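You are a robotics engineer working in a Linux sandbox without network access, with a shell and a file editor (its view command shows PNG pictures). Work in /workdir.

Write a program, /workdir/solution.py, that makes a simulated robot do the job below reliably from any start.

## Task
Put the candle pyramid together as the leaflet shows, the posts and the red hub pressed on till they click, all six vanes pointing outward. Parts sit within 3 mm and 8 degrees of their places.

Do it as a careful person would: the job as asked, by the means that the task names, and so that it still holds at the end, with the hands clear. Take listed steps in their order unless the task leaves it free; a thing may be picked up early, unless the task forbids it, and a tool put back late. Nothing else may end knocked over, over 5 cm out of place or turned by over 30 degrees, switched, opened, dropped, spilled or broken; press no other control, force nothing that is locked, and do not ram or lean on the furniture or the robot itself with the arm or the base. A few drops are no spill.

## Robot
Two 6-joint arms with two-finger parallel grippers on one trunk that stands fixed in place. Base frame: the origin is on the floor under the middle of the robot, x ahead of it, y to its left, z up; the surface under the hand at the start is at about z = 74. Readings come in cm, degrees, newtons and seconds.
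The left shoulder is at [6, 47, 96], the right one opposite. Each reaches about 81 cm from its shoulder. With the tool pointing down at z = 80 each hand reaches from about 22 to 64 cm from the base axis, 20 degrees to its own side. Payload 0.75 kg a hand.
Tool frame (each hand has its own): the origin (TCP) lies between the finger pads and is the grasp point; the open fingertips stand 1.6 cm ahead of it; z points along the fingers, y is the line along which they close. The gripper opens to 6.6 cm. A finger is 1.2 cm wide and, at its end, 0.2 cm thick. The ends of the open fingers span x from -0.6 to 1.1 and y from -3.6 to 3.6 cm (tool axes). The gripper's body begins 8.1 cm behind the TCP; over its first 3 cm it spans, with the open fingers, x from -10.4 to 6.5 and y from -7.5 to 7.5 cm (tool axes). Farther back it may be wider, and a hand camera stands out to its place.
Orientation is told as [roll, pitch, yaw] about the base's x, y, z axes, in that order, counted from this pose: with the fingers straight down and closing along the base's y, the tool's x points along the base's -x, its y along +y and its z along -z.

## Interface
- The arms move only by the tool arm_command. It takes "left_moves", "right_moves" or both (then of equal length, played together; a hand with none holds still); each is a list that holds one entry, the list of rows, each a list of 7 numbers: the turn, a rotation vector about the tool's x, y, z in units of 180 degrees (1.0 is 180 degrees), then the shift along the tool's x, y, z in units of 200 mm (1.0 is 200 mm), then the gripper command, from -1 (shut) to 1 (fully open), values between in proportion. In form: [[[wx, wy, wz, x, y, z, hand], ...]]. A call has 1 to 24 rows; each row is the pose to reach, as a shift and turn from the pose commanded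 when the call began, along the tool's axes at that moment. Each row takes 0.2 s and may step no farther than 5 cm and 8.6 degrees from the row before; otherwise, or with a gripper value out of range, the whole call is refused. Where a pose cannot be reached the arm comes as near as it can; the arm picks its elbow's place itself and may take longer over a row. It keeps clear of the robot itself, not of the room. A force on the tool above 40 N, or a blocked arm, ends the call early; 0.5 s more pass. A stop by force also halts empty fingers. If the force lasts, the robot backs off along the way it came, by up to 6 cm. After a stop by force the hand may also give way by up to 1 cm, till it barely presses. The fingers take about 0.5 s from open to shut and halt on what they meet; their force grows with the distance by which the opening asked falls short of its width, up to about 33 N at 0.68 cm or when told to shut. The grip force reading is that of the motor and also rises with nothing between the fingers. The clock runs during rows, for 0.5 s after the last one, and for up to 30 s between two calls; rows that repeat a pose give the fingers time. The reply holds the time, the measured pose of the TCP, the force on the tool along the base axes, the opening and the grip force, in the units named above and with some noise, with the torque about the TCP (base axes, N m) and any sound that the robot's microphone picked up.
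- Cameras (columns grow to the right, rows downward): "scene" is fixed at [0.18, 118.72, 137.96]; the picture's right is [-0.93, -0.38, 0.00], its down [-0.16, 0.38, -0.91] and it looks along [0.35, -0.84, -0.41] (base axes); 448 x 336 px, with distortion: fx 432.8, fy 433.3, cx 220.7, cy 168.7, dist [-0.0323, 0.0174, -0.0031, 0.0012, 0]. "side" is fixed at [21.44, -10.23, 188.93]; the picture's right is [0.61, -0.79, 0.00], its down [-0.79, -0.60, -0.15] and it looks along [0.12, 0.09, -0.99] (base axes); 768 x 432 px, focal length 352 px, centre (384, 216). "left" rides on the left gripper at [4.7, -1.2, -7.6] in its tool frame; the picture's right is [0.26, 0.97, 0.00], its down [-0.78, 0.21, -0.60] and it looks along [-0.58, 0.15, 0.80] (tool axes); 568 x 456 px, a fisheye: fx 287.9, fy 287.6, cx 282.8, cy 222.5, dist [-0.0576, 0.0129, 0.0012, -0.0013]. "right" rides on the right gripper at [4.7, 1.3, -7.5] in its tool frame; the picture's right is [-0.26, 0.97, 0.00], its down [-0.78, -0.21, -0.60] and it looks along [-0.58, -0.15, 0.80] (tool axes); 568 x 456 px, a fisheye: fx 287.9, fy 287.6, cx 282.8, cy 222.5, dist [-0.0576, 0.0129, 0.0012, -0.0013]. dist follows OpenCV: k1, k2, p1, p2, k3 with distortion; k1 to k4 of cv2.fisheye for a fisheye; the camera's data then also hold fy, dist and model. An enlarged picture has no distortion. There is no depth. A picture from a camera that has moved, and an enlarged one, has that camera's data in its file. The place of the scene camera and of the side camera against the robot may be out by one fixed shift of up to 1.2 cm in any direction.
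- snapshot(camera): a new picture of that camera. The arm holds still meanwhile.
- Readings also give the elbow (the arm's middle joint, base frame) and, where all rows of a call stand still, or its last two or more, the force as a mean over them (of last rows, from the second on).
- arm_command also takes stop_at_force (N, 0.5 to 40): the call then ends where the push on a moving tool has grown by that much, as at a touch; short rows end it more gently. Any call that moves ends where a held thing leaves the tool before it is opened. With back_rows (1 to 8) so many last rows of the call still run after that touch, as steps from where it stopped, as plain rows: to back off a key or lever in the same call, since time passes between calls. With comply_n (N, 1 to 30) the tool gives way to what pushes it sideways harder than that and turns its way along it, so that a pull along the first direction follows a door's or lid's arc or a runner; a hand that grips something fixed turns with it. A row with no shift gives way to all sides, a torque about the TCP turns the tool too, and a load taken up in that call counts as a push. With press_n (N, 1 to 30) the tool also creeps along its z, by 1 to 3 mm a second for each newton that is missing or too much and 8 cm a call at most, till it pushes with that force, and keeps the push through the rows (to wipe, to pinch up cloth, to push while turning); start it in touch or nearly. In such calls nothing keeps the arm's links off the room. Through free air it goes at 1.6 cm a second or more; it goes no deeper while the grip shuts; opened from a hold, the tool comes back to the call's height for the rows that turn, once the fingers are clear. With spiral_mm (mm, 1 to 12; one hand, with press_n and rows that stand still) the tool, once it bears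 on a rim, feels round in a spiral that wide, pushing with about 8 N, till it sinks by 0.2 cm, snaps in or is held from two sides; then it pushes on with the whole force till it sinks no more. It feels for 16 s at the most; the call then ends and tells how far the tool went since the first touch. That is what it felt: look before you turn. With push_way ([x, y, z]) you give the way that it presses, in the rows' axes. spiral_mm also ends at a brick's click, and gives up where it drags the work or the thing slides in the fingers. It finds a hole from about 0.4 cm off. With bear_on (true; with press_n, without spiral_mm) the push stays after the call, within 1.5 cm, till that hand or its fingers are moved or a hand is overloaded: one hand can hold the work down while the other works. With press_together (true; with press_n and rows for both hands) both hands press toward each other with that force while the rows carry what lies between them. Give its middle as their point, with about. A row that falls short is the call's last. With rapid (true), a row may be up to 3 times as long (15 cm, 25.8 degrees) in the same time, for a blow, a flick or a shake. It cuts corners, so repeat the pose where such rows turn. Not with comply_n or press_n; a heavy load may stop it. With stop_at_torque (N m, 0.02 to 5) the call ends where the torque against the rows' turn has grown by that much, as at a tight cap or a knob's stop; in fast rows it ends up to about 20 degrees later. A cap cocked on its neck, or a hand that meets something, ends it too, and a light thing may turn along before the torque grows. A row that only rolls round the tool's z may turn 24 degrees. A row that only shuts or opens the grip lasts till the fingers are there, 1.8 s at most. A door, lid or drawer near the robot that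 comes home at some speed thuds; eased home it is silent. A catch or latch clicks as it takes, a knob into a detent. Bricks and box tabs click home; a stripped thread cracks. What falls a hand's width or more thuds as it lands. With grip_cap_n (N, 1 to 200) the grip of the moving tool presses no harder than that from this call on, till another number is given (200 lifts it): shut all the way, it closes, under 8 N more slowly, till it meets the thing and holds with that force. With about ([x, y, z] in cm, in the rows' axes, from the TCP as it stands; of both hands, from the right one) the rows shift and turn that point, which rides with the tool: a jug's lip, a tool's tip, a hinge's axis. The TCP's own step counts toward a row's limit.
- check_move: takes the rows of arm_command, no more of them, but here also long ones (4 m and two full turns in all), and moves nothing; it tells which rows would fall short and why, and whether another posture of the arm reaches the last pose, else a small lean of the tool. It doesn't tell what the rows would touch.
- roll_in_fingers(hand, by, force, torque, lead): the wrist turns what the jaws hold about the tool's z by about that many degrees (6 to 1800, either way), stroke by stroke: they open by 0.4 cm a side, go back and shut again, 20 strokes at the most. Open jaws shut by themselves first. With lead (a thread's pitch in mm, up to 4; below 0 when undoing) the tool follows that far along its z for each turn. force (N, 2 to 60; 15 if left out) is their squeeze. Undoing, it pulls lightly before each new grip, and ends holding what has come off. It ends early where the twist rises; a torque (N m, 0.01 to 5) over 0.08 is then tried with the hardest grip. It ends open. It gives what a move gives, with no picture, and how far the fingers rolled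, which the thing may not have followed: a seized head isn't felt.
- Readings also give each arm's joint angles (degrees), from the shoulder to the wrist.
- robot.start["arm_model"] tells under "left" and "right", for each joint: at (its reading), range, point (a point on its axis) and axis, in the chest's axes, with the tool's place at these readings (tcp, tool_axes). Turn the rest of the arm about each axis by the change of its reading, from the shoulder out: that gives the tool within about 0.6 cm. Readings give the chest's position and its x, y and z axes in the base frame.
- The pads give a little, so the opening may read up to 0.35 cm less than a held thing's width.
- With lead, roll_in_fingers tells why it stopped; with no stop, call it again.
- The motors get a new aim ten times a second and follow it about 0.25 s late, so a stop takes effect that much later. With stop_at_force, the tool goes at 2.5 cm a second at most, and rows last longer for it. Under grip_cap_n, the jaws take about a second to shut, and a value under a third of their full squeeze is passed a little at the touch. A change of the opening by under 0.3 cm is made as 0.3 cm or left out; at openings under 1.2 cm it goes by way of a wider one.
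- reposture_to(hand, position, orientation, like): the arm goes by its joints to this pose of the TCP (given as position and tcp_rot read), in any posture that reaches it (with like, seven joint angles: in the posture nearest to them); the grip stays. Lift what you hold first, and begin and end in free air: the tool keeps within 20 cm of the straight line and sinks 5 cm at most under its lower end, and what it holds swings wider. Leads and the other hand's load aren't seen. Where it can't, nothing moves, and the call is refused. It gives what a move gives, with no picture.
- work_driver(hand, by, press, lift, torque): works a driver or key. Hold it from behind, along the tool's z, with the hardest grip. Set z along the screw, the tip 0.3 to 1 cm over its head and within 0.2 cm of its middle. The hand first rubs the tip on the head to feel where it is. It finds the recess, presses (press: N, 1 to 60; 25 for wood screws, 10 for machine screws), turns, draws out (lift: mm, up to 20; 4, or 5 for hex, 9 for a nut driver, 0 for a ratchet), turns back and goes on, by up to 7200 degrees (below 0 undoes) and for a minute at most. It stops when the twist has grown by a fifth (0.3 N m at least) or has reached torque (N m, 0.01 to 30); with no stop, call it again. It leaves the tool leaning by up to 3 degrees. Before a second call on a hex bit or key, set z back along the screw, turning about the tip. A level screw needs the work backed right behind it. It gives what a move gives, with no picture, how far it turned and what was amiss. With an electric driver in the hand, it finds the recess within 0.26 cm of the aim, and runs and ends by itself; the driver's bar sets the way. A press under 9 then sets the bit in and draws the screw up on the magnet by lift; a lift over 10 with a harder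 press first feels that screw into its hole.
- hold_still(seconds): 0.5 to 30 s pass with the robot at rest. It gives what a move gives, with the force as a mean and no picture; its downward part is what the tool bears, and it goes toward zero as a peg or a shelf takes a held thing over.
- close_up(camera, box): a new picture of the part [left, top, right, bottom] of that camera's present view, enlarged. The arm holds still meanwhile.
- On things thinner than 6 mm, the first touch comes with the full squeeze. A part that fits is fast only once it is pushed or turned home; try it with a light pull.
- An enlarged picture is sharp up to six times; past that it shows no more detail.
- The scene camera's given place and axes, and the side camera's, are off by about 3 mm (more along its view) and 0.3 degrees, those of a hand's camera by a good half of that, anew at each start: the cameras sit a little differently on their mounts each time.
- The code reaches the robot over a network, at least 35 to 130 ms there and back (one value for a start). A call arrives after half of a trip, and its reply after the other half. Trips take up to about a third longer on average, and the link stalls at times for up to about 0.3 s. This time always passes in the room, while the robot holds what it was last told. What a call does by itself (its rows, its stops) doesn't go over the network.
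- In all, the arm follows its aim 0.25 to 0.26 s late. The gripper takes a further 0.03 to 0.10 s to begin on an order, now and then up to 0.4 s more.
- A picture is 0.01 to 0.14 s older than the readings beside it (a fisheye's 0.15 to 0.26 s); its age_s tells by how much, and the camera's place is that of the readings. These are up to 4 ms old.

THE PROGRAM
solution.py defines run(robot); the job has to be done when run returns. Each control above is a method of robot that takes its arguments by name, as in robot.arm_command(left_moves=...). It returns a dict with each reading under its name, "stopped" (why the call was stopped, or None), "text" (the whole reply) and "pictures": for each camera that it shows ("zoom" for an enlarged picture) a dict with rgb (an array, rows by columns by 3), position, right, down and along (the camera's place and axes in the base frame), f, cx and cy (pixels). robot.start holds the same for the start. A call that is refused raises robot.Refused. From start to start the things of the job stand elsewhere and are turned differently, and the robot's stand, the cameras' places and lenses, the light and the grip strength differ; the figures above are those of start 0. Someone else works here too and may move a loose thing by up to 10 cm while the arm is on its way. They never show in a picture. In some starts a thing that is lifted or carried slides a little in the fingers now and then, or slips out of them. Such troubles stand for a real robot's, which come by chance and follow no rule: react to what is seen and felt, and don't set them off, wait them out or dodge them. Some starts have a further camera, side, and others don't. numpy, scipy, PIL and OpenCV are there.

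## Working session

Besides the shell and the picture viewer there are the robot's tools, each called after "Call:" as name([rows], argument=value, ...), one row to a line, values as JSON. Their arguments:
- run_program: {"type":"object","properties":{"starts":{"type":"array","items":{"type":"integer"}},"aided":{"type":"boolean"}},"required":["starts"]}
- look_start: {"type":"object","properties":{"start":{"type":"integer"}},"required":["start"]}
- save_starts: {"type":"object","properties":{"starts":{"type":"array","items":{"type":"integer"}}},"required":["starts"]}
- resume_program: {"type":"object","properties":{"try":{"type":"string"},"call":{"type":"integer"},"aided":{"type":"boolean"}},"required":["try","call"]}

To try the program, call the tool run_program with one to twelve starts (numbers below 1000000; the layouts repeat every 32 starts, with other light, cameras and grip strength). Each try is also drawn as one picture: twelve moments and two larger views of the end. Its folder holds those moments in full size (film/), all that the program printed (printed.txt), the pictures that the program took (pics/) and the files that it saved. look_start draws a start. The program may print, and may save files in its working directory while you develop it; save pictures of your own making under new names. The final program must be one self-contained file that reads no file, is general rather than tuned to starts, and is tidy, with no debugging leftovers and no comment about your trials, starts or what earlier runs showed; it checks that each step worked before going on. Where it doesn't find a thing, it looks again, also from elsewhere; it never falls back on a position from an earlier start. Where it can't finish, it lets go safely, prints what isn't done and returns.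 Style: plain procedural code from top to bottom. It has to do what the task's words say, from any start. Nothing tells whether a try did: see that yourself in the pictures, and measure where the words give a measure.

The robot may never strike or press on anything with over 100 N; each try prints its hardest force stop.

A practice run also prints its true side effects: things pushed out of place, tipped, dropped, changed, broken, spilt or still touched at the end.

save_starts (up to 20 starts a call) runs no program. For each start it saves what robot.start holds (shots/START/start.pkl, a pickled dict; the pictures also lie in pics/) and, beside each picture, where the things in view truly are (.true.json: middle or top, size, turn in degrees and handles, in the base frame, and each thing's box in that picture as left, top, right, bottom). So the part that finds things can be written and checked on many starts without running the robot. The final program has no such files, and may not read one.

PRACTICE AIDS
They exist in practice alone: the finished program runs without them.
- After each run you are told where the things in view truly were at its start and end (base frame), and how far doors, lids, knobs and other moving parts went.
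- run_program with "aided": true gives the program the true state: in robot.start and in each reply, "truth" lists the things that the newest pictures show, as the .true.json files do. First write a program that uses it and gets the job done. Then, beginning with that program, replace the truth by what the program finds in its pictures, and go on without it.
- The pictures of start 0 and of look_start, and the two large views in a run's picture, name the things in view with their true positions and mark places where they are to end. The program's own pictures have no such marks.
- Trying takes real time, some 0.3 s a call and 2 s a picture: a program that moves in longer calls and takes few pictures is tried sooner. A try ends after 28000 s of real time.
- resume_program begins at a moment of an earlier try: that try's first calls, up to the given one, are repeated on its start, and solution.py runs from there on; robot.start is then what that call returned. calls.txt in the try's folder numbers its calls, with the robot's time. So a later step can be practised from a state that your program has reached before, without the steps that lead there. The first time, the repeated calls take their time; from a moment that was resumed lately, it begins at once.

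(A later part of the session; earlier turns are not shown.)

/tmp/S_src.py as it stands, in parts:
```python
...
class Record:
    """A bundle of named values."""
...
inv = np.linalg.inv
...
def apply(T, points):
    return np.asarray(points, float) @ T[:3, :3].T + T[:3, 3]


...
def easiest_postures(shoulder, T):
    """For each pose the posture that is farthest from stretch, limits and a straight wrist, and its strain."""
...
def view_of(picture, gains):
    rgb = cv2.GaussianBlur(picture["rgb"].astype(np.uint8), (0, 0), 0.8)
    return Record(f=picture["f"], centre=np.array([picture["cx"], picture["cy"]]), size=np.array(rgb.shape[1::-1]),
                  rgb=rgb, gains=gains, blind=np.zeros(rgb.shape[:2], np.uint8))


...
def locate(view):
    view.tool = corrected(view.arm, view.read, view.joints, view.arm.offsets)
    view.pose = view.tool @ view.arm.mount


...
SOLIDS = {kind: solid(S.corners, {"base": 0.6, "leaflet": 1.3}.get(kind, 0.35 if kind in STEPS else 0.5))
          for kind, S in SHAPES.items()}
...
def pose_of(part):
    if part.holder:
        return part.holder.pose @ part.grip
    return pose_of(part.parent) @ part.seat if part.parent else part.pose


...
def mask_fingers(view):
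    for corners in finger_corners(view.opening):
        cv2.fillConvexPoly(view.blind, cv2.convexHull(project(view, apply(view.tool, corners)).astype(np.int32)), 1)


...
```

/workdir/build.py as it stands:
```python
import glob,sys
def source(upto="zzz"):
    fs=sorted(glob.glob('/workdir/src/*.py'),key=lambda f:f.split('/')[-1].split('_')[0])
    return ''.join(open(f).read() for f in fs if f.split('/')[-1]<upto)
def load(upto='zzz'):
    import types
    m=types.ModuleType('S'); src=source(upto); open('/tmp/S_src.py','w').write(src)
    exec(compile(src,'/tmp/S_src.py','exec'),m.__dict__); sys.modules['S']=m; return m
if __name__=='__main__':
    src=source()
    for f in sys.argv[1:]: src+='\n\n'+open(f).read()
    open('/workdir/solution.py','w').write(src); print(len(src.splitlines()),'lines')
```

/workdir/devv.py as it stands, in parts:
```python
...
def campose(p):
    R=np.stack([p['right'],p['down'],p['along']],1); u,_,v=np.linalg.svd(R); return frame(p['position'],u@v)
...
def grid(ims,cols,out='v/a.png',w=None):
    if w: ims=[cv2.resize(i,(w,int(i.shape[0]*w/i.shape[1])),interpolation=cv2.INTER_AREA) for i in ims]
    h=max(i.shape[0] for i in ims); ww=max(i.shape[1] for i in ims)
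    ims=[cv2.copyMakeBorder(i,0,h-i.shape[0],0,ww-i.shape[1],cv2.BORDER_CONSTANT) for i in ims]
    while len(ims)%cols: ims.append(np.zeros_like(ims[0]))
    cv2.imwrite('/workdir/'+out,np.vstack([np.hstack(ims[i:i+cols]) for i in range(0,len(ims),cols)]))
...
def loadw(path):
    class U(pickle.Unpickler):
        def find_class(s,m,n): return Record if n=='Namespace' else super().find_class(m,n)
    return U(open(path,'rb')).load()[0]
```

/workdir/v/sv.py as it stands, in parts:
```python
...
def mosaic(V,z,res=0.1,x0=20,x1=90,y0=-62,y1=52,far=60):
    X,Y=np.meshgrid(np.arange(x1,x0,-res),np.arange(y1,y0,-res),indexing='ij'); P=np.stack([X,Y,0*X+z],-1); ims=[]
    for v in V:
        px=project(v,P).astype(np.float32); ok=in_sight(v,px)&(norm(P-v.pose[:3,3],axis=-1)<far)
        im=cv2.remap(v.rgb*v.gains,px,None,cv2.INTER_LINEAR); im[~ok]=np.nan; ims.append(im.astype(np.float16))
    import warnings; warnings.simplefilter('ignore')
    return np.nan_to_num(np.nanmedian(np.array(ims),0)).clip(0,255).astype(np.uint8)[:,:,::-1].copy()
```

```bash
cd /workdir; cat src/e_move.py src/f_calib.py; cat v/dev.py; ls v; cat v/L; cat v/sum.sh
```

```text
# ------------------------------------------------------------- moving an arm

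FULL_OPENING = 6.6
SAG = np.array([0.0, 0.14, 0.16, 0.3, 0.3, 0.0])
BAND = np.array([0.33, 0.7, 0.55, 0.22, 0.2, 0.33])
CREEP = np.array([0.1, 0.05, 0.18, 0.35, 0.3, 0.2])
COMPLIANCE = np.array([1.33, 0.216, 0.252, 5.5, 1.54, 5.5])
PLAY = np.array([0.0, 0.0, 0.0, 3.0, 4.0, 3.0])
SCATTER = np.array([0.06, 0.1, 0.15, 0.12, 0.14, 0.14])


def new_arm(robot, side):
    arm = Record(robot=robot, side=side, shoulder=np.array(robot.start["arm_model"][side]["point"][1])
                 + robot.start["chest position"], lens=robot.start["pictures"][side], offsets=np.zeros(6),
                 signs=np.array([-1, 1, 1, -1, 1, -1]) if side == "left" else np.ones(6),
                 habits=[], aim=None, reply=None, clicks=0, span=FULL_OPENING, load=None, gains=np.ones(3, np.float32))
    take_reading(arm, robot.start)
    arm.given_mount = inv(arm.read) @ camera_pose(arm.lens)
    arm.mount = arm.given_mount
    arm.rest = easiest_postures(arm.shoulder, frame([28, 1.05 * arm.shoulder[1], 107], DOWN))[0]
    return arm


def camera_pose(picture):
    u, _, v = np.linalg.svd(np.stack([picture["right"], picture["down"], picture["along"]], 1))
    return frame(picture["position"], u @ v)


def corrected(arm, T, q, offsets):
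    """Where the tool truly is when it reads T at the joint angles q."""
    return links(arm.shoulder, q + offsets)[2] @ inv(links(arm.shoulder, q)[2]) @ T


def take_reading(arm, reply):
    side = arm.side
    R = Rotation.from_euler("xyz", reply[side + "_tcp_rot"], degrees=True).as_matrix() @ DOWN
    arm.read = frame(reply[side + "_position"], R)
    arm.joints = np.delete(reply[side + "_joint angles"], 2) * arm.signs
    arm.pose = corrected(arm, arm.read, arm.joints, arm.offsets)
    arm.q = nearest_posture(arm, arm.pose, arm.joints + arm.offsets)
    if arm.q is None or abs(arm.q - arm.joints - arm.offsets).max() > 1:
        arm.q = arm.joints + arm.offsets
    arm.opening, arm.force = reply[side + "_opening"], np.array(reply[side + "_force"])
    if reply is not arm.reply:
        listen(arm, reply)
    arm.reply = reply


def listen(arm, reply):
    """Counts the parts that are heard to click in, less those that are heard to come out."""
    heard = " ".join(line for line in reply.get("text", "").splitlines() if line.startswith("heard"))
    arm.clicks += heard.count("snap") - heard.count("pop")


def nearest_posture(arm, T, like):
    reaching = [q for q in postures(arm.shoulder, T) if np.isfinite(q[0])]
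    return min(reaching, key=lambda q: abs(q - like).max(), default=None)


def torques(arm, q, point, force):
    """The joint torques (N m) of a force at a point of the hand."""
    return np.degrees(force @ jacobian(arm, q, point)[:3]) / 100


def sag(arm, q):
    """How far the arm's weight turns each joint past its command."""
    elbow, wrist, T, _ = links(arm.shoulder, q)
    weight = torques(arm, q, apply(T, [-1, 0, -12]), -9 * EZ)
    weight[:3] += torques(arm, q, (elbow + wrist) / 2, -7 * EZ)[:3]
    weight[:2] += torques(arm, q, (arm.shoulder + elbow) / 2, -8 * EZ)[:2]
    return SAG * weight


def settled(q, target, band):
    """Where joints with friction come to rest."""
    q = np.clip(q, target - band, target + band)
    return q + CREEP * (target - q)


def frictions(arm, q, count=30):
    """Likely values of each joint's further sag and dead band near a posture, from the latest moves."""
    draws = np.random.default_rng(0).normal(size=(2, 1500, 1))
    extra, band = 0.35 * draws[0] * np.ones(6), BAND * np.exp(0.25 * draws[1])
    doubt = np.zeros_like(extra)
    for age, (before, target, after) in enumerate(arm.habits[:-15:-1]):
        spread_ = SCATTER ** 2 * (1 + 0.35 * age) + (0.012 * norm(after - q)) ** 2
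        doubt += 2.5 * np.log1p((settled(before, target + extra, band) - after) ** 2 / spread_ / 4)
    shares = np.cumsum(np.exp(doubt.min(0) - doubt), 0)
    picks = np.stack([np.searchsorted(s, (np.arange(count) + 0.5) / count * s[-1]) for s in shares.T], 1)
    return np.take_along_axis(extra, picks, 0), np.take_along_axis(band, picks, 0)


def note_habit(arm, before):
    arm.habits.append((before, arm.aim + arm.offsets + sag(arm, arm.q), arm.q))


def grip_value(span):
    return float(np.clip(2 * span / FULL_OPENING - 1, -1, 1))


def anchor(arm, q=None):
    """Gives the arm a command in absolute terms, so that the commanded pose is known."""
    q = arm.q if q is None else q
    arm.aim = q - arm.offsets - sag(arm, q)
    T = links(arm.shoulder, arm.aim)[2]
    angles = Rotation.from_matrix(T[:3, :3] @ DOWN).as_euler("xyz", degrees=True)
    reply = arm.robot.reposture_to(hand=arm.side, position=T[:3, 3].tolist(), orientation=angles.tolist(),
                                   like=np.insert(arm.aim * arm.signs, 2, 0.0).tolist())
    take_reading(arm, reply)
    if reply["stopped"]:
        arm.aim = None


def send(arm, aims, span=None, **options):
    """Plays commanded joint angles, one row each. Returns why it stopped, or None."""
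    arm.span = arm.span if span is None else span
    while aims:
        back, rows = inv(links(arm.shoulder, arm.aim)[2]), []
        for aim in aims[:24]:
            step = back @ links(arm.shoulder, aim)[2]
            row = np.r_[turn_of(step) / 180, step[:3, 3] / 20]
            if rows and norm(row[:3] - rows[-1][:3]) * 180 > 8.5:
                break
            rows.append([*row.tolist(), grip_value(arm.span)])
        reply = arm.robot.arm_command(**{arm.side + "_moves": [rows]}, **options)
        take_reading(arm, reply)
        arm.aim, aims = aims[len(rows) - 1], aims[len(rows):]
        if reply["stopped"]:
            arm.aim = None
            return reply["stopped"]
    return None


def spread(arm, aims, pace):
    """The commands with rows put in between, so that no row goes farther than the pace."""
    rows, last = [], arm.aim
    for aim in aims:
        shares = np.linspace(0, 1, int(abs(aim - last).max() / 3) + 2)
        poses = [links(arm.shoulder, last + share * (aim - last))[2] for share in shares]
        lengths = np.cumsum([0] + [max(norm(B[:3, 3] - A[:3, 3]) / pace, norm(turn_of(inv(A) @ B)) / 7.6,
                                       abs(aim - last).max() * shares[1] / 10, 1e-9)
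                                   for A, B in zip(poses, poses[1:])])
        marks = np.linspace(0, lengths[-1], int(lengths[-1]) + 2)[1:]
        rows += [last + share * (aim - last) for share in np.interp(marks, lengths, shares)]
        last = aim
    return rows


def follow(arm, path, pace=3.5, rest=2, span=None, free=True, **options):
    """Moves through true joint angles, allowing for sag and friction."""
    if arm.aim is None:
        anchor(arm)
    extra, band = (values.mean(0) for values in frictions(arm, path[-1]))
    drag, aims = band * (1 - CREEP), []
    pull = np.clip((arm.aim + arm.offsets + sag(arm, arm.q) + extra - arm.q) / drag, -1, 1)
    before = arm.q
    for last, q in zip([arm.q, *path], path):
        before = np.where((q - last) * pull < 0, last, before)
        pull = np.where(abs(q - last) > 0.04, np.sign(q - last), pull)
        aims.append(q - arm.offsets - sag(arm, q) - extra + pull * drag)
    rows = spread(arm, aims, pace)
    stop = send(arm, rows + rows[-1:] * rest, span, **options)
    short = inv(arm.pose) @ links(arm.shoulder, path[-1])[2]
    if stop or norm(short[:3, 3]) > 3 or norm(turn_of(short)) > 9 or abs(arm.q - path[-1]).max() > 30:
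        arm.aim = None
        return stop or "fell short"
    if free and rest:
        note_habit(arm, before)
    return None


def jacobian(arm, q, point):
    """The shift of a point of the hand and the hand's turn for a degree of each joint."""
    elbow, wrist, _, axes = links(arm.shoulder, q)
    levers = point - np.array([arm.shoulder, arm.shoulder, elbow, wrist, wrist, wrist])
    return np.vstack([np.radians(np.cross(axes, levers)).T, axes.T])


def steer(arm, point, shift, free=True, weights=(1, 1, 0.4)):
    """Shifts a point of the hand by a few millimetres, with the command that friction likeliest turns into that."""
    if arm.aim is None:
        anchor(arm)
    extra, band = frictions(arm, arm.q)
    commanded, before = links(arm.shoulder, arm.aim)[2], arm.q
    rates, effect = inv(jacobian(arm, arm.aim, commanded[:3, 3]))[:, :3], jacobian(arm, before, point)[:3]
    target, step = arm.aim + arm.offsets + sag(arm, before) + extra, np.array(shift, float)
    for width in (0.6, 0.25, 0.1, 0.04):
        steps = step + np.vstack([ORIGIN, np.random.default_rng(1).normal(0, width, (250, 3))])
        miss = (settled(before, target + (steps @ rates.T)[:, None], band) - before) @ effect.T - shift
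        step = steps[np.argmin(((miss * weights) ** 2).sum(2).mean(1) + 0.004 * (steps ** 2).sum(1))]
    aim = nearest_posture(arm, shifted(commanded, step), arm.aim)
    stop = "out of reach" if aim is None else send(arm, [aim] * 3)
    if free and not stop:
        note_habit(arm, before)
    return stop


def push_down(arm, start, point, force, aside=ORIGIN):
    """Pushes down at a point of the hand that rested at the posture start, with a command shifted aside."""
    if arm.aim is None:
        anchor(arm)
    extra, band = (values.mean(0) for values in frictions(arm, start))
    load = torques(arm, start, point, -force * EZ)
    given = np.clip((arm.q - start) * np.sign(load), 0, PLAY)
    aim = start - arm.offsets - sag(arm, start) - extra + COMPLIANCE * load + (band + given) * np.tanh(load / 0.3)
    aim[:3] += np.linalg.solve(jacobian(arm, start, point)[:3, :3], aside)
    return send(arm, spread(arm, [aim], 0.5) + [aim] * 2)


def straight_path(arm, start, T, step=1.5):
    """Joint angles along the straight way from the posture start to T, or None."""
    A = links(arm.shoulder, start)[2]
    count = int(max(norm(T[:3, 3] - A[:3, 3]) / step, norm(turn_of(inv(A) @ T)) / (3 * step))) + 1
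    path = [start]
    for k in range(count):
        q = nearest_posture(arm, between(A, T, (k + 1) / count), path[-1])
        if q is None or abs(q - path[-1]).max() > 40:
            return None
        path.append(q)
    return path[1:]


def set_fingers(arm, span, rows=3, **options):
    if arm.aim is None:
        anchor(arm)
    return send(arm, [arm.aim] * rows, span, **options)


# --------------------------------------------------------------- taking pictures

def fisheye_pixels(lens, local):
    off = np.hypot(local[:, 0], local[:, 1])
    theta = np.arctan2(off, local[:, 2])
    bent = theta * (1 + sum(k * theta ** (2 * n + 2) for n, k in enumerate(lens["dist"])))
    return local[:, :2] * (bent / np.maximum(off, 1e-9))[:, None] * [lens["f"], lens["fy"]] + [lens["cx"], lens["cy"]]


def look(arm, points=None, margin=18):
    """An enlarged picture from the hand's camera that takes in the points."""
    size = np.array(arm.lens["rgb"].shape[1::-1])
    middle, half = np.array([size[0] / 2, 160]), 150
    if points is not None:
        pixels = fisheye_pixels(arm.lens, apply(inv(arm.pose @ arm.mount), np.atleast_2d(points)))
        low, high = (np.clip(p, [70, 0], size - [70, 60]) for p in (pixels.min(0) - margin, pixels.max(0) + margin))
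        middle, half = (low + high) / 2, np.clip((high - low).max() / 2, 40, 165)
    middle = np.clip(middle, half, size - half)
    box = np.r_[middle - half, middle + half].round().astype(int)
    reply = arm.robot.close_up(camera=arm.side, box=box.tolist())
    listen(arm, reply)
    picture = reply["pictures"]["zoom"]
    view = view_of(picture, arm.gains)
    view.arm, view.joints, view.opening = arm, arm.joints, arm.opening
    view.read = camera_pose(picture) @ inv(arm.given_mount)
    locate(view)
    return view


def locate(view):
    view.tool = corrected(view.arm, view.read, view.joints, view.arm.offsets)
    view.pose = view.tool @ view.arm.mount


# ---------------------------------------------------------------- calibration

def calibrate(world, sightings, base):
    """Finds the joints' offsets, the cameras' seats and the table's height. Returns the base's pose."""
    arms = list(world.arms.values())

    def unpack(x):
        mounts = [nudged(a.given_mount, x[12 * k + 6:12 * k + 12], a.given_mount[:3, 3]) for k, a in enumerate(arms)]
        return [x[0:6], x[12:18]], mounts, frame(x[24:27], turn(x[27] * EZ))

    def misses(x):
        offsets, mounts, pose = unpack(x)
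        rows = []
        for s in sightings:
            k = arms.index(s.arm)
            T = links(s.arm.shoulder, s.joints + offsets[k])[2] @ s.tail @ mounts[k] @ s.base
            rows.append(s.weight @ np.r_[turn_of(pose @ inv(T)), pose[:3, 3] - T[:3, 3]])
        return np.array(rows)

    spread_of = np.r_[np.tile([1.5, 0.4, 0.5, 3, 3, 4, 0.2, 0.2, 0.2, 0.15, 0.15, 0.15], 2), 50, 50, 0.3, 100]
    usual = np.r_[np.zeros(24), base[:2, 3], TABLE_HEIGHT + BASE_TOP, bearing_of(base[:3, 0])]
    x = np.r_[world.tuning, base[:3, 3], usual[27]]
    for _ in range(3):
        miss = misses(x)
        J = np.stack([(misses(x + 0.01 * e) - miss) / 0.01 for e in np.eye(28)], -1)
        trust = 1 / (1 + (miss ** 2).sum(1) / max(30, 4 * np.median((miss ** 2).sum(1))))
        H = np.einsum("s,sik,sil->kl", trust, J, J) + np.diag(spread_of ** -2.0)
        x = x - np.linalg.solve(H, np.einsum("s,sik,si->k", trust, J, miss) + (x - usual) / spread_of ** 2)
    world.tuning = x[:24]
    offsets, mounts, base = unpack(x)
    world.table = base[2, 3] - BASE_TOP
    for arm, offset, mount in zip(arms, offsets, mounts):
        arm.offsets, arm.mount = offset, mount
        take_reading(arm, arm.reply)
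    return base


def sighting(view, found):
    """What the calibration needs of a fit of the base."""
    scatter = inv(found.info / 4 + 1e-6 * np.eye(6)) + np.diag([0.06, 0.06, 0.06, 0.02, 0.02, 0.02]) ** 2
    tail = inv(links(view.arm.shoulder, view.joints)[2]) @ view.read
    return Record(arm=view.arm, joints=view.joints, tail=tail, base=inv(view.pose) @ found.pose,
                  weight=np.linalg.cholesky(inv(scatter)).T)
np.set_printoptions(precision=2,suppress=True,linewidth=200)
import pickle as _pk, time as _tm, os as _os, re as _re
class Trace:
    def __init__(s,robot,n=0): s._r=robot; s.start=robot.start; s.Refused=robot.Refused; s.n=n; s.t=0; s.last=None
    def __getattr__(s,name):
        f=getattr(s._r,name)
        def g(**k):
            s.n+=1; r=f(**k); s.t=r.get('time_s',s.t); s.last=r
            extra=[l for l in r.get('text','').split('\n') if _re.search('click|thud|crack|sound|heard|slid|left the',l)]
            if r.get('stopped') or extra: say('   ',name,'STOP=%s'%str(r.get('stopped'))[:110],[e[:60] for e in extra if e[:7]!='stopped'])
            return r
        return g
DBG=Record(saved=-1,n=0,moves=[],robot=None)
_log=open('log.txt','w')
def say(*a): print('[%d %.0fs]'%(DBG.robot.n,DBG.robot.t),*a,flush=True,file=_log)
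def snap(tag,view,items=()):
    im=view.rgb[:,:,::-1].copy()
    for S,T in items:
        E=seen_edges(view,S,T,most=1500)
        for p in E.pixels.round().astype(int): im[p[1]:p[1]+2,p[0]:p[0]+1]=(255,60,255)
    DBG.n+=1; cv2.putText(im,'%d %s'%(DBG.n,tag),(4,20),0,0.65,(0,255,255),2); cv2.imwrite('d%03d_%s.jpg'%(DBG.n,tag.split()[0]),im,[1,85])
_follow=follow
def follow(arm,path,*a,**k):
    s=_follow(arm,path,*a,**k)
    if s: say('follow:',s,arm.q-path[-1])
    return s
_refit=refit
def refit(world,views,part,*a,**k):
    t=_tm.time(); old=pose_of(part); f=_refit(world,views,part,*a,**k); m=MIDDLES[part.kind]
    snap('%s %.2f n%d'%(part.kind,f.score,f.count),views[-1],[(SHAPES[part.kind],f.pose)])
    say('  d%d fit'%DBG.n,part.kind,views[-1].arm.side[0],'%.2f n%d'%(f.score,f.count),'turn',turn_of(f.pose@inv(old)).round(1),'shift',apply(f.pose,m)-apply(old,m),'%.1fs'%(_tm.time()-t))
    return f
_go=go
def go(world,arm,goal,*a,**k):
    r=_go(world,arm,goal,*a,**k)
    if not r: say('go failed',arm.side,arm.q,goal)
    return r
def save(world):
    arms=list(world.arms.values()); keep=[(a.robot,a.reply) for a in arms]; r=world.robot
    if r.n==DBG.saved: return
    for a in arms: a.robot=None; a.reply=None
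    world.robot=None; lens=[a.lens for a in arms]; DBG.saved=r.n
    for a in arms: a.lens={**a.lens,'rgb':np.zeros(a.lens['rgb'].shape[:2]+(0,),np.uint8)}
    class P(_pk.Pickler):
        def reducer_override(s,o):
            if isinstance(o,Record): return (__import__('argparse').Namespace,(),o.__dict__)
            return NotImplemented
    with open('ck_%d_%.1f.pkl'%(r.n,r.t),'wb') as f: P(f).dump((world,r.n))
    for a,(x,y),l in zip(arms,keep,lens): a.robot,a.reply,a.lens=x,y,l
    world.robot=r
def restore(robot):
    class U(_pk.Unpickler):
        def find_class(s,m,n): return Record if n=='Namespace' else super().find_class(m,n)
    import glob
    st=robot.hold_still(seconds=0.5); t=st['time_s']; best=None
    for f in sorted(glob.glob('/workdir/runs/*/ck_*.pkl')):
        dt=abs(float(f.split('_')[-1][:-4])-t)
        if dt<40:
            world,n=U(open(f,'rb')).load()
            d=sum(norm(a.read[:3,3]-st[a.side+'_position']) for a in world.arms.values())+dt/100
            if best is None or d<=best[0]: best=(d,world,n,f)
    d,world,n,f=best; print('restored',f,round(d,2),t)
    robot=DBG.robot=world.robot=Trace(robot,n+1); robot.t=t
    for a in world.arms.values(): a.robot=robot; a.reply=st; take_reading(a,st); a.aim=None
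    world.spoiled={}
    if 'patch' in globals(): patch(world)
    return world
def logged(name,fmt):
    f=globals()[name]
    def g(*a,**k):
        t=_tm.time(); r=f(*a,**k); say(name,fmt(r,*a),'(%.0fs)'%(_tm.time()-t)); return r
    globals()[name]=g
def _w(w): return 'cost %.1f %s by %d'%(w.cost,w.act,w.by)+(' %s tilt %d w%.1f/%.1f at %s'%(w.arm.side,angle(w.stance.pose[:3,2],-EZ),w.grasp.width,w.grasp.plain.width,w.part.pose[:2,3].round()) if w.act=='pick' else ' tilt %d'%angle(w.stance.pose[:3,2],-EZ) if w.act=='place' else ' w%.1f'%w.grasp.width)
for _n in ('pick','hand_over','place'): logged(_n,lambda r,W,p,w:'%s %s open %s clicks %d'%(p.kind,r,[a.opening for a in W.arms.values()],sum(a.clicks for a in W.arms.values())))
logged('swing',lambda r,W,p,by:'%s %d %s'%(p.kind,by,r))

def quiet(name,report):
    f=globals()[name]
    def g(world,part,seat,*a,**k):
        global look,refit
        vs=[]; fs=[]; lk,rf=look,refit
        def look(*a,**k): vs.append(lk(*a,**k)); return vs[-1]
        def refit(*a,**k): fs.append(_refit(*a,**k)); return fs[-1]
        try: r=f(world,part,seat,*a,**k)
        finally: look,refit=lk,rf
        for v in vs: snap(name[4:],v,[(x.shape,x.pose) for x in fs]+([(SHAPES[part.kind],pose_of(part))] if len(fs)==1 else []))
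        t=tip_of(part.kind); sc=' '.join('%.2f/%d'%(x.score,x.count) for x in fs)
        if r is None: say('  d%d'%DBG.n,name[4:],'NOT SEEN',part.kind,sc)
        elif name=='see_seat': say('  d%d'%DBG.n,'seat',part.kind,len(vs),sc,(100*(apply(pose_of(part),t)-apply(r,t))).round(),turn_of(pose_of(part)@inv(r)).round(1))
        else: say('  d%d'%DBG.n,'amiss',part.kind,sc,(100*r.aside[:2]).round(),'h %d lean %.1f'%(100*r.height,r.lean))
        return r
    globals()[name]=g
quiet('see_seat',0); quiet('see_amiss',0)
_push=push_down
def push_down(arm,start,point,force,aside=ORIGIN):
    r=_push(arm,start,point,force,aside); say('    push',force,(100*aside[:2]).round(),'read',(100*(arm.pose-links(arm.shoulder,start)[2])[:3,3]).round(),(arm.q-start).round(1),np.round(arm.reply.get(arm.side+'_mean force',arm.force),1)); return r

logged('next_way',lambda r,W,k:'== %s %s'%(k,_w(r) if r.cost<np.inf else 'NO WAY'))
logged('look_for_lost',lambda r,W:'parts %d'%len(W.parts))
logged('set_down',lambda r,W,a:str(r)); logged('inspect',lambda r,W:str(r)); logged('sits_well',lambda r,W,p,*a:'%s %s'%(p.kind,r))
logged('take_stock',lambda r,W,v:'%s views %d %s'%(r,len(v),' '.join('%s%s'%(p.kind[:4],'?'*p.lost) for p in W.parts if is_loose(p) and (p.lost or not r))))
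logged('tune_by_base',lambda r,W,*a:'%s table %.2f %s'%(None if r is None else r[:3,3],W.table,W.tuning.reshape(2,12)[:,:6].ravel()))
logged('press_again',lambda r,W:'missing %d'%missing_clicks(W))
_next_step=next_step
def next_step(world):
    save(world); n=sum(p.parent is not None for p in world.parts)
    if n>DBG.most: DBG.most,DBG.since=n,DBG.robot.t
    if _os.path.exists('/workdir/STOP') or DBG.stop(world) or DBG.robot.t-DBG.since>DBG.patience: raise SystemExit
    return _next_step(world)
DBG.stop=lambda world:False; DBG.most=-1; DBG.patience=420
def run(robot):
    import resource,traceback
    try:
        if 'arm_model' not in robot.start or robot.start.get('time_s',1)>0: world=restore(robot)
        else:
            DBG.robot=Trace(robot); world=new_world(DBG.robot)
            if not survey(world): print('NO BASE'); return
            for p in world.parts: say('  :',p.kind,p.pose[:3,3].round(1),p.pose[:3,2].round(2))
            save(world); say('surveyed; MB',resource.getrusage(0).ru_maxrss//1024)
        if not any(p.parent or p.holder for p in world.parts): turn_base(world)
        assemble(world); finish(world); say('end; MB',resource.getrusage(0).ru_maxrss//1024)
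    except SystemExit: print('stopped by request at',DBG.most,'parts')
    except Exception: print(traceback.format_exc()[-1500:])
L
a.png
b.png
basefits.pkl
cal.pkl
cal0.py
cal2.pkl
carve.py
col.py
d6.py
dev.py
devlog.py
dump.py
ed.py
exp6.py
exp7.py
exp8.py
fitbase.py
fr.py
fr2.py
fr3.py
kin1.py
kin2.py
kindata.pkl
l1
l3
log1.pkl
log2_418.pkl
log2_463.pkl
log2_525.pkl
log3.pkl
log4_3564.pkl
log4_3775.pkl
log5.pkl
log6.pkl
log7.pkl
m1.py
mont.py
names.py
parts.py
run10.py
run11.py
run12.py
run13.py
run14.py
run8.py
run9.py
scenes.png
sum.sh
sv.py
t1.py
t10.py
t2.py
t3.py
t4.py
t5.py
t6.py
t7.py
t8.py
t9.py
truth.py
w0.py
#!/bin/bash
awk -F'[][ ]' -v a=$2 -v b=$3 '$2>=a && $2<=b' /workdir/runs/$1/log.txt | cut -c1-${W:-160}
#!/bin/bash
# trouble lines of the logs
for f in "$@"; do echo "--- $f"; grep -v ' : \|heard: snap' $f/log.txt | grep 'False\|STOP=[^N]\|heard\|NOT SEEN\|failed\|NO WAY\|look_for\|set_down\|press_again\|inspect\|follow:' | cut -c1-${W:-170} | head -${N:-14}; done
```

```bash
cd /workdir; ls shots; ls shots/0 shots/0/pics; cat v/truth.py; cat v/sv.py; cat devv.py; python3 - <<'E'
import json,glob
for s in range(16):
    seen={}
    for f in glob.glob(f'shots/{s}/pics/*.true.json'):
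        d=json.load(open(f))
        for t in (d if isinstance(d,list) else d.get('things',d)):
            seen[t['name']]=t
    if s==0: print(list(seen)); print([v for k,v in seen.items() if 'rail1' in k])
E
```

```text
0
1
10
11
12
13
14
15
2
3
4
5
6
7
8
9
shots/0:
pics
start.pkl

shots/0/pics:
000_left.json
000_left.png
000_left.true.json
000_right.json
000_right.png
000_right.true.json
000_scene.json
000_scene.png
000_scene.true.json
000_side.json
000_side.png
000_side.true.json
import json,glob,numpy as np
def truth(n):
    out={}
    for f in glob.glob(f'shots/{n}/pics/*.true.json'):
        d=json.load(open(f))
        for t in (d if isinstance(d,list) else d['things']): out[(t['name'],tuple(t['centre']))]=t
    return list(out.values())
if __name__=='__main__':
  for n in range(16):
    T=truth(n); d=lambda t:min(np.hypot(t['centre'][0]-6,t['centre'][1]-s) for s in (47,-47))
    b=[t for t in T if 'base' in t['name']][0]
    print(n,'base',b['centre'][:2],b['yaw'],'|',' '.join('%s(%d,%d)d%d t%d'%(t['name'].split()[-1][:2],*t['centre'][:2],d(t),t['tilt']) for t in T if (d(t)>62 or t['tilt'] not in (0,76) and not 70<t['tilt']<82) and 'base' not in t['name']), '|',{k:sum(k in t['name'] for t in T) for k in ('vane','tree','candle','post','hub')}.values().__repr__()[12:-1])
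from devv import *
from truth import truth
import glob,os
from PIL import Image
class Fake:
    def __init__(s,n): s.start=pickle.load(open(f'/workdir/shots/{n}/start.pkl','rb'))
def survey_data(n):
    d=sorted(glob.glob(f'/workdir/runs/*_start{n}/views.pkl'))[-1]; W=new_world(Fake(n)); views=[]
    for r,fn in zip(pickle.load(open(d,'rb')),sorted(glob.glob(os.path.dirname(d)+'/pics/*_zoom.png')),strict=True):
        rgb=np.array(Image.open(fn).convert('RGB'))
        v=view_of(dict(rgb=rgb,f=r['f'],cx=r['centre'][0],cy=r['centre'][1]),np.ones(3,np.float32)); v.arm,v.joints,v.opening,v.read=W.arms[r['side']],r['joints'],r['opening'],r['read']; v.close=r['base']; locate(v); views.append(v)
    return W,views
def calibrated(n):
    W,V=survey_data(n); W.tuning,W.base=pickle.load(open('/workdir/v/cal2.pkl','rb'))[n]; W.table=W.base[2,3]-2.4
    for k,a in enumerate(W.arms.values()): a.offsets=W.tuning[12*k:12*k+6]; a.mount=nudged(a.given_mount,W.tuning[12*k+6:12*k+12],a.given_mount[:3,3]); take_reading(a,W.robot.start)
    for v in V:
        locate(v)
        for c in finger_corners(v.opening+0.0): cv2.fillConvexPoly(v.blind,cv2.convexHull(project(v,apply(v.tool,c)).astype(np.int32)),1)
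    for a in W.arms.values(): balance_white(a,[v for v in V if v.arm is a])
    return W,V
def mosaic(V,z,res=0.1,x0=20,x1=90,y0=-62,y1=52,far=60):
    X,Y=np.meshgrid(np.arange(x1,x0,-res),np.arange(y1,y0,-res),indexing='ij'); P=np.stack([X,Y,0*X+z],-1); ims=[]
    for v in V:
        px=project(v,P).astype(np.float32); ok=in_sight(v,px)&(norm(P-v.pose[:3,3],axis=-1)<far)
        im=cv2.remap(v.rgb*v.gains,px,None,cv2.INTER_LINEAR); im[~ok]=np.nan; ims.append(im.astype(np.float16))
    import warnings; warnings.simplefilter('ignore')
    return np.nan_to_num(np.nanmedian(np.array(ims),0)).clip(0,255).astype(np.uint8)[:,:,::-1].copy()
import sys; sys.path.insert(0,'/workdir')
import build; S=build.load()
from S import *
import pickle,time
np.set_printoptions(precision=2,suppress=True,linewidth=170)
def campose(p):
    R=np.stack([p['right'],p['down'],p['along']],1); u,_,v=np.linalg.svd(R); return frame(p['position'],u@v)
def draw(view,items,scale=1):
    im=np.clip(view.rgb,0,255).astype(np.uint8)[:,:,::-1].copy()
    if scale!=1: im=cv2.resize(im,None,fx=scale,fy=scale,interpolation=cv2.INTER_CUBIC)
    for it in items:
        E=seen_edges(view,it[0],it[1],most=2000)
        for p,k in zip(E.pixels,E.kinds):
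            u,v=((p+0.5)*scale-0.5).round().astype(int); im[v,u]=it[2] if len(it)>2 else [(255,0,255),(255,255,0),(0,255,0)][k]
    return im
def grid(ims,cols,out='v/a.png',w=None):
    if w: ims=[cv2.resize(i,(w,int(i.shape[0]*w/i.shape[1])),interpolation=cv2.INTER_AREA) for i in ims]
    h=max(i.shape[0] for i in ims); ww=max(i.shape[1] for i in ims)
    ims=[cv2.copyMakeBorder(i,0,h-i.shape[0],0,ww-i.shape[1],cv2.BORDER_CONSTANT) for i in ims]
    while len(ims)%cols: ims.append(np.zeros_like(ims[0]))
    cv2.imwrite('/workdir/'+out,np.vstack([np.hstack(ims[i:i+cols]) for i in range(0,len(ims),cols)]))
def refine_params(make,p,free,items,rounds=2,reach=4,slack=(20,20,20,5,5,5),sig=0.3):
    """items: list of [views, T]; Gauss-Newton on shape parameters and poses together"""
    p=dict(p); p0=dict(p)
    for it in range(rounds):
        M=make(**p); Ms=[make(**{**p,k:p[k]+1e-4}) for k in free]
        H=np.diag([1/(sig*(30 if k.startswith('deg') else 1))**2 for k in free]); g=H@np.array([p0[k]-p[k] for k in free]); sc=[]
        for item in items:
            views,T=item[:2]; sl=item[2] if len(item)>2 else slack
            r=fit(views,[guess(M,T,sl)],reaches=(reach,reach,3)); item[1]=T=r.pose; sc.append(r.score)
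            A=np.zeros((len(free)+6,)*2); b=np.zeros(len(free)+6)
            for view in views:
                E=seen_edges(view,M,T,most=3000)
                if len(E.points)<6: continue
                off,st=match_edges(view,E,reach,False); eye=apply(inv(T),view.pose[:3,3])
                J=pixel_jacobian(view,apply(T,E.points),E.normals,T[:3,3]); base=outline(M,eye); cols=[]
                for m in Ms:
                    o=outline(m,eye)
                    if len(o)!=len(base):
                        from scipy.spatial import cKDTree
                        d,i=cKDTree(o[:,:3]).query(E.points); P=np.where((d<2e-3)[:,None],o[i,:3],E.points)
                    else: P=o[E.index,:3]
                    cols.append(((project(view,apply(T,P))-E.pixels)*E.normals).sum(1)/1e-4)
                J=np.hstack([np.array(cols).T,J]); w=st/(1+(off/(reach/2))**2)**2/4
                A+=J.T@(J*w[:,None]); b+=J.T@(w*off)
            n=len(free); A[n:,n:]+=np.diag(1/np.array(sl,float)**2); K=A[:n,n:]@inv(A[n:,n:])
            H+=A[:n,:n]-K@A[n:,:n]; g+=b[:n]-K@b[n:]
        d=np.linalg.solve(H,g)
        for k,x in zip(free,d): p[k]+=x
    sd=np.sqrt(np.diag(inv(H)))
    print('score %.2f min %.2f'%(np.mean(sc),min(sc)),' '.join('%s=%.3f(%.3f)'%(k,p[k],s) for k,s in zip(free,sd)))
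    return p
def loadw(path):
    class U(pickle.Unpickler):
        def find_class(s,m,n): return Record if n=='Namespace' else super().find_class(m,n)
    return U(open(path,'rb')).load()[0]
['pyramid base', 'turntable', 'fir tree', 'candle', 'three-armed crown', 'vane', 'post']
[]
```

```bash
cd /workdir; ls runs/031_start0 | grep -v '^d[0-9]' | head -20; ls runs/031_start0/pics | head -8; cat runs/031_start0/pics/$(ls runs/031_start0/pics | grep zoom.json | head -1); echo; head -5 runs/031_start0/calls.txt; du -sh runs; df -h /workdir | tail -1
```

```text
calls.txt
ck_101_190.7.pkl
ck_108_206.8.pkl
ck_129_231.7.pkl
ck_141_254.6.pkl
ck_162_286.9.pkl
ck_169_302.2.pkl
ck_191_332.5.pkl
ck_199_353.6.pkl
ck_233_405.4.pkl
ck_240_420.1.pkl
ck_269_462.2.pkl
ck_276_477.4.pkl
ck_304_521.9.pkl
ck_314_539.9.pkl
ck_343_573.4.pkl
ck_351_587.5.pkl
ck_380_623.4.pkl
ck_395_647.7.pkl
ck_407_670.0.pkl
000_left.json
000_left.png
000_right.json
000_right.png
000_scene.json
000_scene.png
000_side.json
000_side.png
{"position": [31.92, 39.46, 114.06], "right": [-0.0498, 0.9979, -0.0414], "down": [0.7709, 0.0648, 0.6337], "along": [0.635, -0.0003, -0.7726], "f": 357.8, "cx": 280.7, "cy": 421.9, "age_s": 0.192}
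1 1.0 s reposture_to
2 5.2 s arm_command
3 6.5 s reposture_to
4 8.3 s arm_command
5 8.4 s close_up
2.6G	runs
/dev/vda        252G  4.3G   77G   6% /
```

```bash
cd /workdir; cat >> v/sv.py <<'E'
def cks(run): return sorted(glob.glob(f'/workdir/runs/{run}/ck_*.pkl'),key=lambda f:int(f.split('_')[-2]))
def ck(run,call=0): return loadw([f for f in cks(run) if int(f.split('_')[-2])>=call][0])
def run_views(run,lo=0,hi=None,W=None):
    """the zoom pictures of the calls lo..hi as views (joint angles by IK)"""
    import json
    W=W or ck(run); hi=hi or int(cks(run)[0].split('_')[-2]); d=f'/workdir/runs/{run}'
    calls=[int(l.split()[0]) for l in open(d+'/calls.txt') if 'close_up' in l]
    fs=sorted(glob.glob(d+'/pics/*_zoom.png'),key=lambda f:int(os.path.basename(f).split('_')[0])); V=[]
    for c,fn in zip(calls,fs):
        if not lo<=c<=hi: continue
        p=json.load(open(fn[:-3]+'json')); C=campose(p); best=None
        for a in W.arms.values():
            q,s=easiest_postures(a.shoulder,C@inv(a.given_mount))
            if np.isfinite(q[0]) and (best is None or s<best[0]): best=(s,a,q)
        yield_=Record(call=c,fn=fn,p=p,C=C,best=best); V.append(yield_)
    return W,V
E
sed -n 1,100p runs/031_start0/calls.txt | awk '{printf "%s ",$4}' | fold -w 200; ls runs/031_start0/pics | sed -n 9,20p
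```

```text
reposture_to arm_command reposture_to arm_command close_up arm_command close_up arm_command close_up arm_command close_up arm_command close_up arm_command close_up arm_command close_up arm_command clo
se_up arm_command close_up arm_command close_up arm_command close_up arm_command close_up arm_command arm_command close_up arm_command close_up arm_command close_up arm_command close_up arm_command cl
ose_up arm_command close_up arm_command close_up arm_command close_up arm_command close_up arm_command close_up arm_command close_up arm_command close_up arm_command close_up arm_command close_up arm_
command close_up arm_command close_up arm_command close_up arm_command arm_command close_up arm_command close_up arm_command close_up arm_command close_up arm_command close_up arm_command close_up arm
_command close_up arm_command arm_command arm_command close_up arm_command arm_command close_up close_up arm_command close_up close_up arm_command arm_command arm_command arm_command arm_command arm_c
ommand close_up arm_command arm_command arm_command arm_command arm_command 006_zoom.json
006_zoom.png
009_zoom.json
009_zoom.png
011_zoom.json
011_zoom.png
014_zoom.json
014_zoom.png
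016_zoom.json
016_zoom.png
019_zoom.json
019_zoom.png
```

```bash
cd /workdir; python3 - <<'E'
s=open('v/sv.py').read()
s=s[:s.index('def run_views')]
s+='''def run_views(run,lo=0,hi=None,W=None):
    """the zoom pictures of the calls lo..hi as views"""
    import json
    W=W or ck(run); hi=hi or int(cks(run)[0].split('_')[-2]); d=f'/workdir/runs/{run}'
    calls=[int(l.split()[0]) for l in open(d+'/calls.txt') if 'close_up' in l]
    fs=sorted(glob.glob(d+'/pics/*_zoom.png'),key=lambda f:int(os.path.basename(f).split('_')[0])); V=[]
    looks=[json.loads(l) for l in open(d+'/looks.txt')] if os.path.exists(d+'/looks.txt') else None
    sides=['left']*12+['right']*17+['left']*5+(['left']*12+['right']*12)*2
    for k,(c,fn) in enumerate(zip(calls,fs)):
        if not lo<=c<=hi: continue
        p=json.load(open(fn[:-3]+'json')); C=campose(p); a=W.arms[looks[k][0] if looks else sides[k]]
        q=np.array(looks[k][1]) if looks else easiest_postures(a.shoulder,C@inv(a.given_mount))[0]
        if not np.isfinite(q[0]): print('no IK',run,k); continue
        v=view_of(dict(p,rgb=np.array(Image.open(fn).convert('RGB'))),a.gains); v.arm,v.joints,v.opening,v.read,v.call=a,q,looks[k][2] if looks else 6.6,C@inv(a.given_mount),c
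        locate(v); mask_fingers(v); V.append(v)
    return W,V
'''
open('v/sv.py','w').write(s)
s=open('v/dev.py').read()
s=s.replace("_follow=follow\n","""_look=look; _looks=open('looks.txt','w')
def look(arm,*a,**k):
    v=_look(arm,*a,**k); print(__import__('json').dumps([arm.side,v.joints.tolist(),v.opening]),file=_looks,flush=True); return v
_follow=follow
""",1)
open('v/dev.py','w').write(s)
E
cat > v/t11.py <<'E'
from sv import *
ims=[]
for n in range(12):
    W,V=run_views(f'031_start{n}')
    im=mosaic(V,W.table+1.0,0.15,14,80,-70,-18,70)
    px=lambda p:(int((-18-p[1])/0.15),int((80-p[0])/0.15))
    cv2.rectangle(im,px(W.mat[0]),px(W.mat[1]),(0,0,255),1)
    for p in W.parts:
        for b in SOLIDS[p.kind].bodies: cv2.polylines(im,[cv2.convexHull(np.array([px(c) for c in apply(pose_of(p),b)]))],True,(255,0,255),1)
    cv2.putText(im,str(n),(4,20),0,0.7,(0,255,255),2); ims.append(im); print(n,len(V),W.mat.ravel(),W.table)
grid(ims,4)
E
./py v/t11.py
```

```text
0 34 [ 24.9 -44.1  95.7  50.1] 73.87788436143776
1 34 [ 24.6 -49.2  95.7  45.6] 73.8985564446297
2 34 [ 25.2 -54.   95.7  40.2] 73.89658995371373
3 82 [ 30.  -59.1  95.7  35.1] 73.93703509242816
4 34 [ 19.8 -54.3  95.7  40.5] 73.88894232345332
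5 34 [ 24.6 -44.7  95.7  49.8] 73.96307316608944
6 34 [ 20.1 -54.9  95.7  39.6] 73.97017674466882
7 58 [ 24.  -49.2  95.7  45.3] 73.82979241482995
8 34 [ 19.8 -54.   95.7  40.2] 73.90570284392341
9 34 [ 29.7 -44.4  95.7  49.8] 73.97713444817609
10 34 [ 25.2 -48.9  95.7  45.6] 73.86070776194265
11 34 [ 20.4 -54.9  95.7  39.3] 73.9125442472959
```

View /workdir/v/a.png

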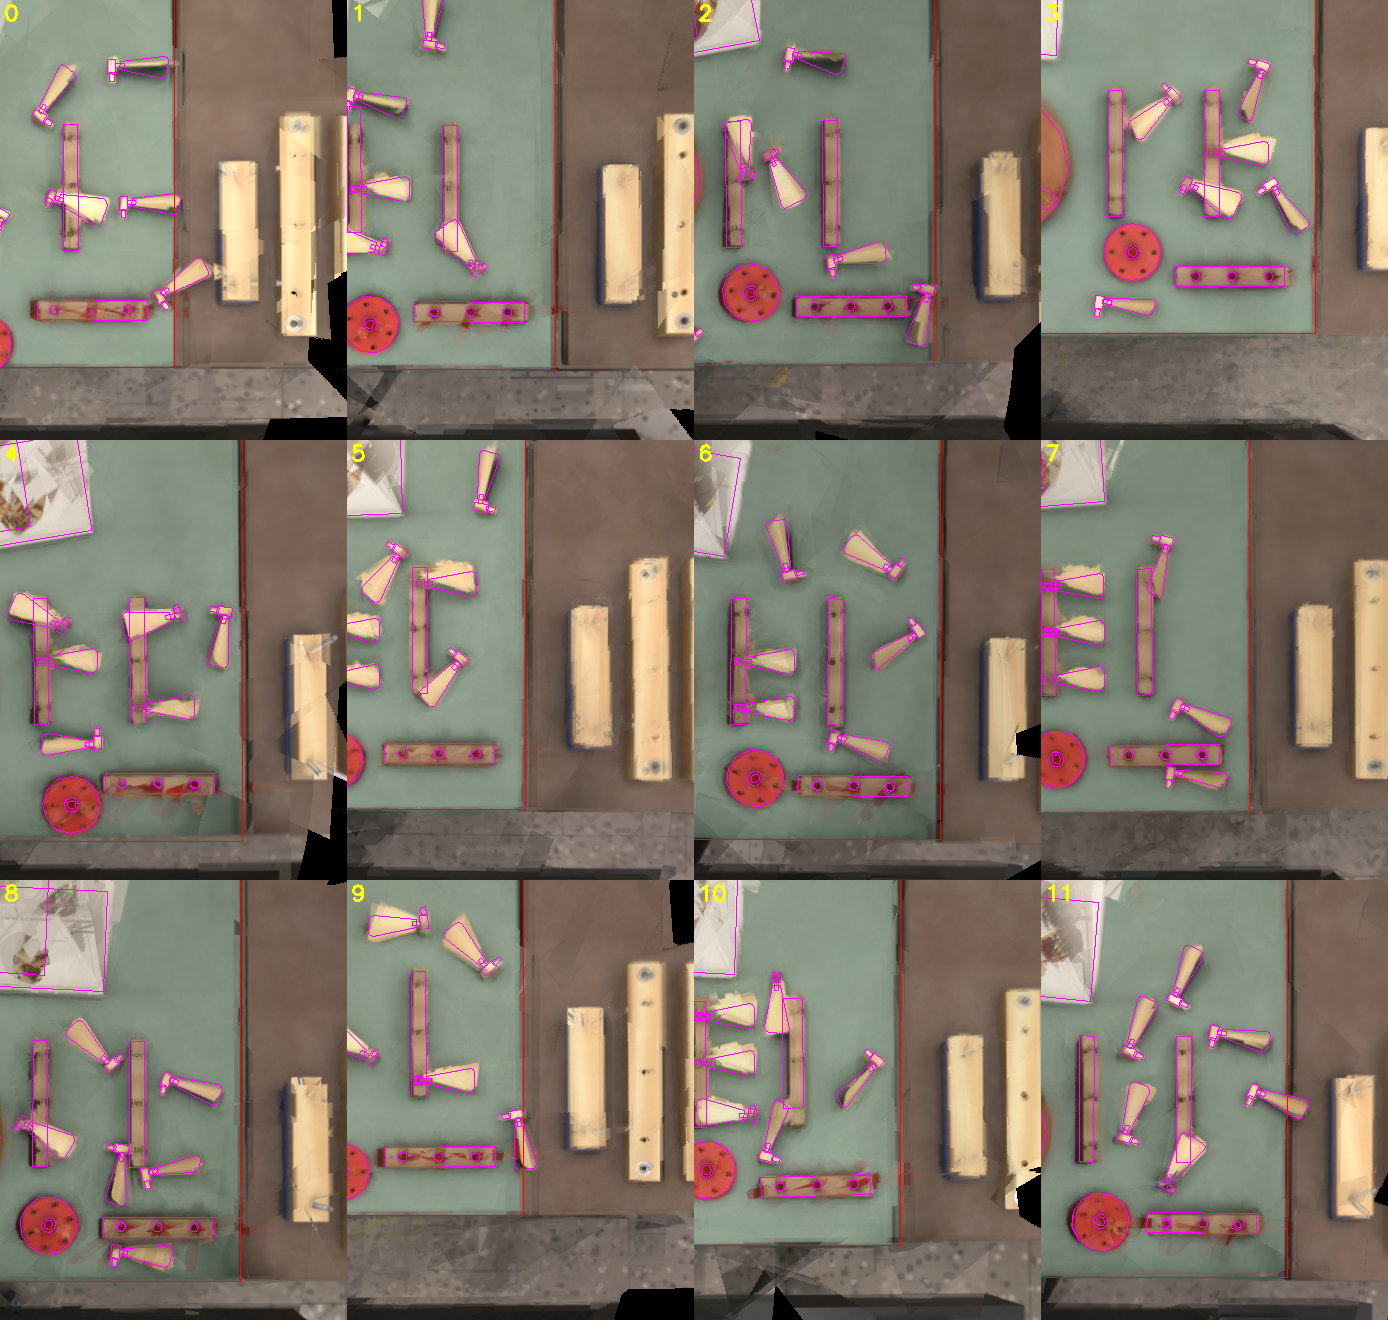

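```bash
cd /workdir; v/L 031_start0 380 400; echo; v/L 031_start7 545 562; echo; v/L 031_start10 583 600; sed -n '383,394p' runs/031_start0/calls.txt;  sed -n '548,556p' runs/031_start7/calls.txt; sed -n '585,595p' runs/031_start10/calls.txt
```

```text
[380 623s] place hub 1 open [3.44, 6.6] clicks 4 (69s)
[380 623s] next_way == vane cost 4.4 pick by 0 right tilt 47 w0.2/0.2 at [ 35. -42.] (1s)
[385 634s]   d86 fit vane r 0.44 n222 turn [-12.   -0.    0.8] shift [ 0.31  0.83 -0.26] 0.2s
[387 636s]   d87 fit vane r 0.27 n443 turn [ 0.2 -2.8 -0. ] shift [ 0.05  0.09 -0.05] 0.0s
[392 643s]     arm_command STOP=stopped in row 1 (right hand): the force on the tool passed its limit at 40 N (the readings are from after the []
[395 648s] pick vane False open [3.44, 1.71] clicks 4 (30s)

[545 933s]   d113 fit hub l 0.73 n374 turn [ 0.1 -0.  -0. ] shift [ 0.03 -0.05  0.  ] 0.2s
[545 933s] swing hub 30 True (39s)
[545 933s] next_way == vane cost 2.5 pick by 0 right tilt 21 w1.6/1.2 at [ 58. -19.] (0s)
[547 938s]   d114 fit vane r 0.82 n162 turn [-0.2  0.5  0. ] shift [-0.06 -0.04  0.01] 0.0s
[549 940s]   d115 fit vane r 0.78 n320 turn [0.2 0.6 0.2] shift [ 0.02  0.06 -0.09] 0.0s
[554 946s]     arm_command STOP=stopped in row 1 (right hand): the force on the tool passed its limit at 40 N (the readings are from after the []
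[556 949s] follow: fell short [ 0.14  3.38 -0.35 -0.09 -1.33  0.66]
[556 949s] pick vane True open [2.42, 1.12] clicks 4 (24s)
[557 949s]   d116 fit vane r 0.72 n131 turn [0.1 0.4 0.3] shift [-0.04  0.06 -0.05] 0.1s
[557 949s] next_way == vane cost 0.5 place by 0 tilt 15 (0s)

[585 976s]   d140 amiss vane 0.69/311 0.82/156 [ 8. 15.] h 1 lean 2.4
[585 976s] sits_well vane True (2s)
[585 976s] place vane True open [2.5, 6.55] clicks 4 (62s)
[585 976s] next_way == vane cost 5.0 pick by 0 right tilt 33 w0.2/0.2 at [ 38. -30.] (1s)
[587 981s]   d141 fit vane r 0.84 n221 turn [-0.6 -0.  -0.3] shift [-0.01  0.03 -0.02] 0.0s
[589 983s]   d142 fit vane r 0.82 n440 turn [0.2 0.6 0.4] shift [ 0.02  0.03 -0.04] 0.1s
[591 986s]     arm_command STOP=stopped in row 3 (right hand): the force on the tool passed its limit at 40 N (the readings are from after the []
[593 988s]     arm_command STOP=stopped in row 3 (right hand): the force on the tool passed its limit at 40 N (the readings are from after the []
[597 994s] pick vane True open [2.5, 0.08] clicks 4 (22s)
[598 994s]   d143 fit vane r 0.80 n167 turn [-0.3 -0.4 -1.1] shift [ 0.18  0.12 -0.16] 0.2s
[598 994s] next_way == vane cost 4.3 pass by 0 w1.2 (0s)
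383 631.1 s reposture_to
384 633.5 s arm_command
385 633.6 s close_up
386 636.1 s arm_command
387 636.2 s close_up
388 638.1 s arm_command
389 639.3 s arm_command
390 640.5 s arm_command
391 641.8 s arm_command
392 642.6 s arm_command
393 643.4 s reposture_to
394 645.0 s arm_command
548 939.8 s arm_command
549 939.9 s close_up
550 941.8 s arm_command
551 943.0 s arm_command
552 944.2 s arm_command
553 945.4 s arm_command
554 946.2 s arm_command
555 947.0 s reposture_to
556 949.4 s arm_command
585 976.5 s close_up
586 980.8 s arm_command
587 980.9 s close_up
588 982.6 s arm_command
589 982.7 s close_up
590 984.5 s arm_command
591 985.6 s arm_command
592 986.4 s reposture_to
593 987.6 s arm_command
594 988.5 s reposture_to
595 989.7 s arm_command
```

```bash
cd /workdir; cat > v/t11.py <<'E'
from sv import *
ims=[]
for n in (0,3,8,9):
    W,V=run_views(f'031_start{n}')
    im=mosaic(V,W.table+1.0,0.2,8,95,-70,70,80)
    px=lambda p:(int((70-p[1])/0.2),int((95-p[0])/0.2))
    cv2.rectangle(im,px(W.mat[0]),px(W.mat[1]),(0,0,255),1)
    for p in W.parts:
        for b in SOLIDS[p.kind].bodies: cv2.polylines(im,[cv2.convexHull(np.array([px(c) for c in apply(pose_of(p),b)]))],True,(255,0,255),1)
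    cv2.putText(im,str(n),(4,20),0,0.7,(0,255,255),2); ims.append(im); print(n,len(V),W.mat.ravel(),W.table)
grid(ims,2)
E
./py v/t11.py
```

```text
0 34 [ 24.9 -44.1  95.7  50.1] 73.87788436143776
3 82 [ 30.  -59.1  95.7  35.1] 73.93703509242816
8 34 [ 19.8 -54.   95.7  40.2] 73.90570284392341
9 34 [ 29.7 -44.4  95.7  49.8] 73.97713444817609
```

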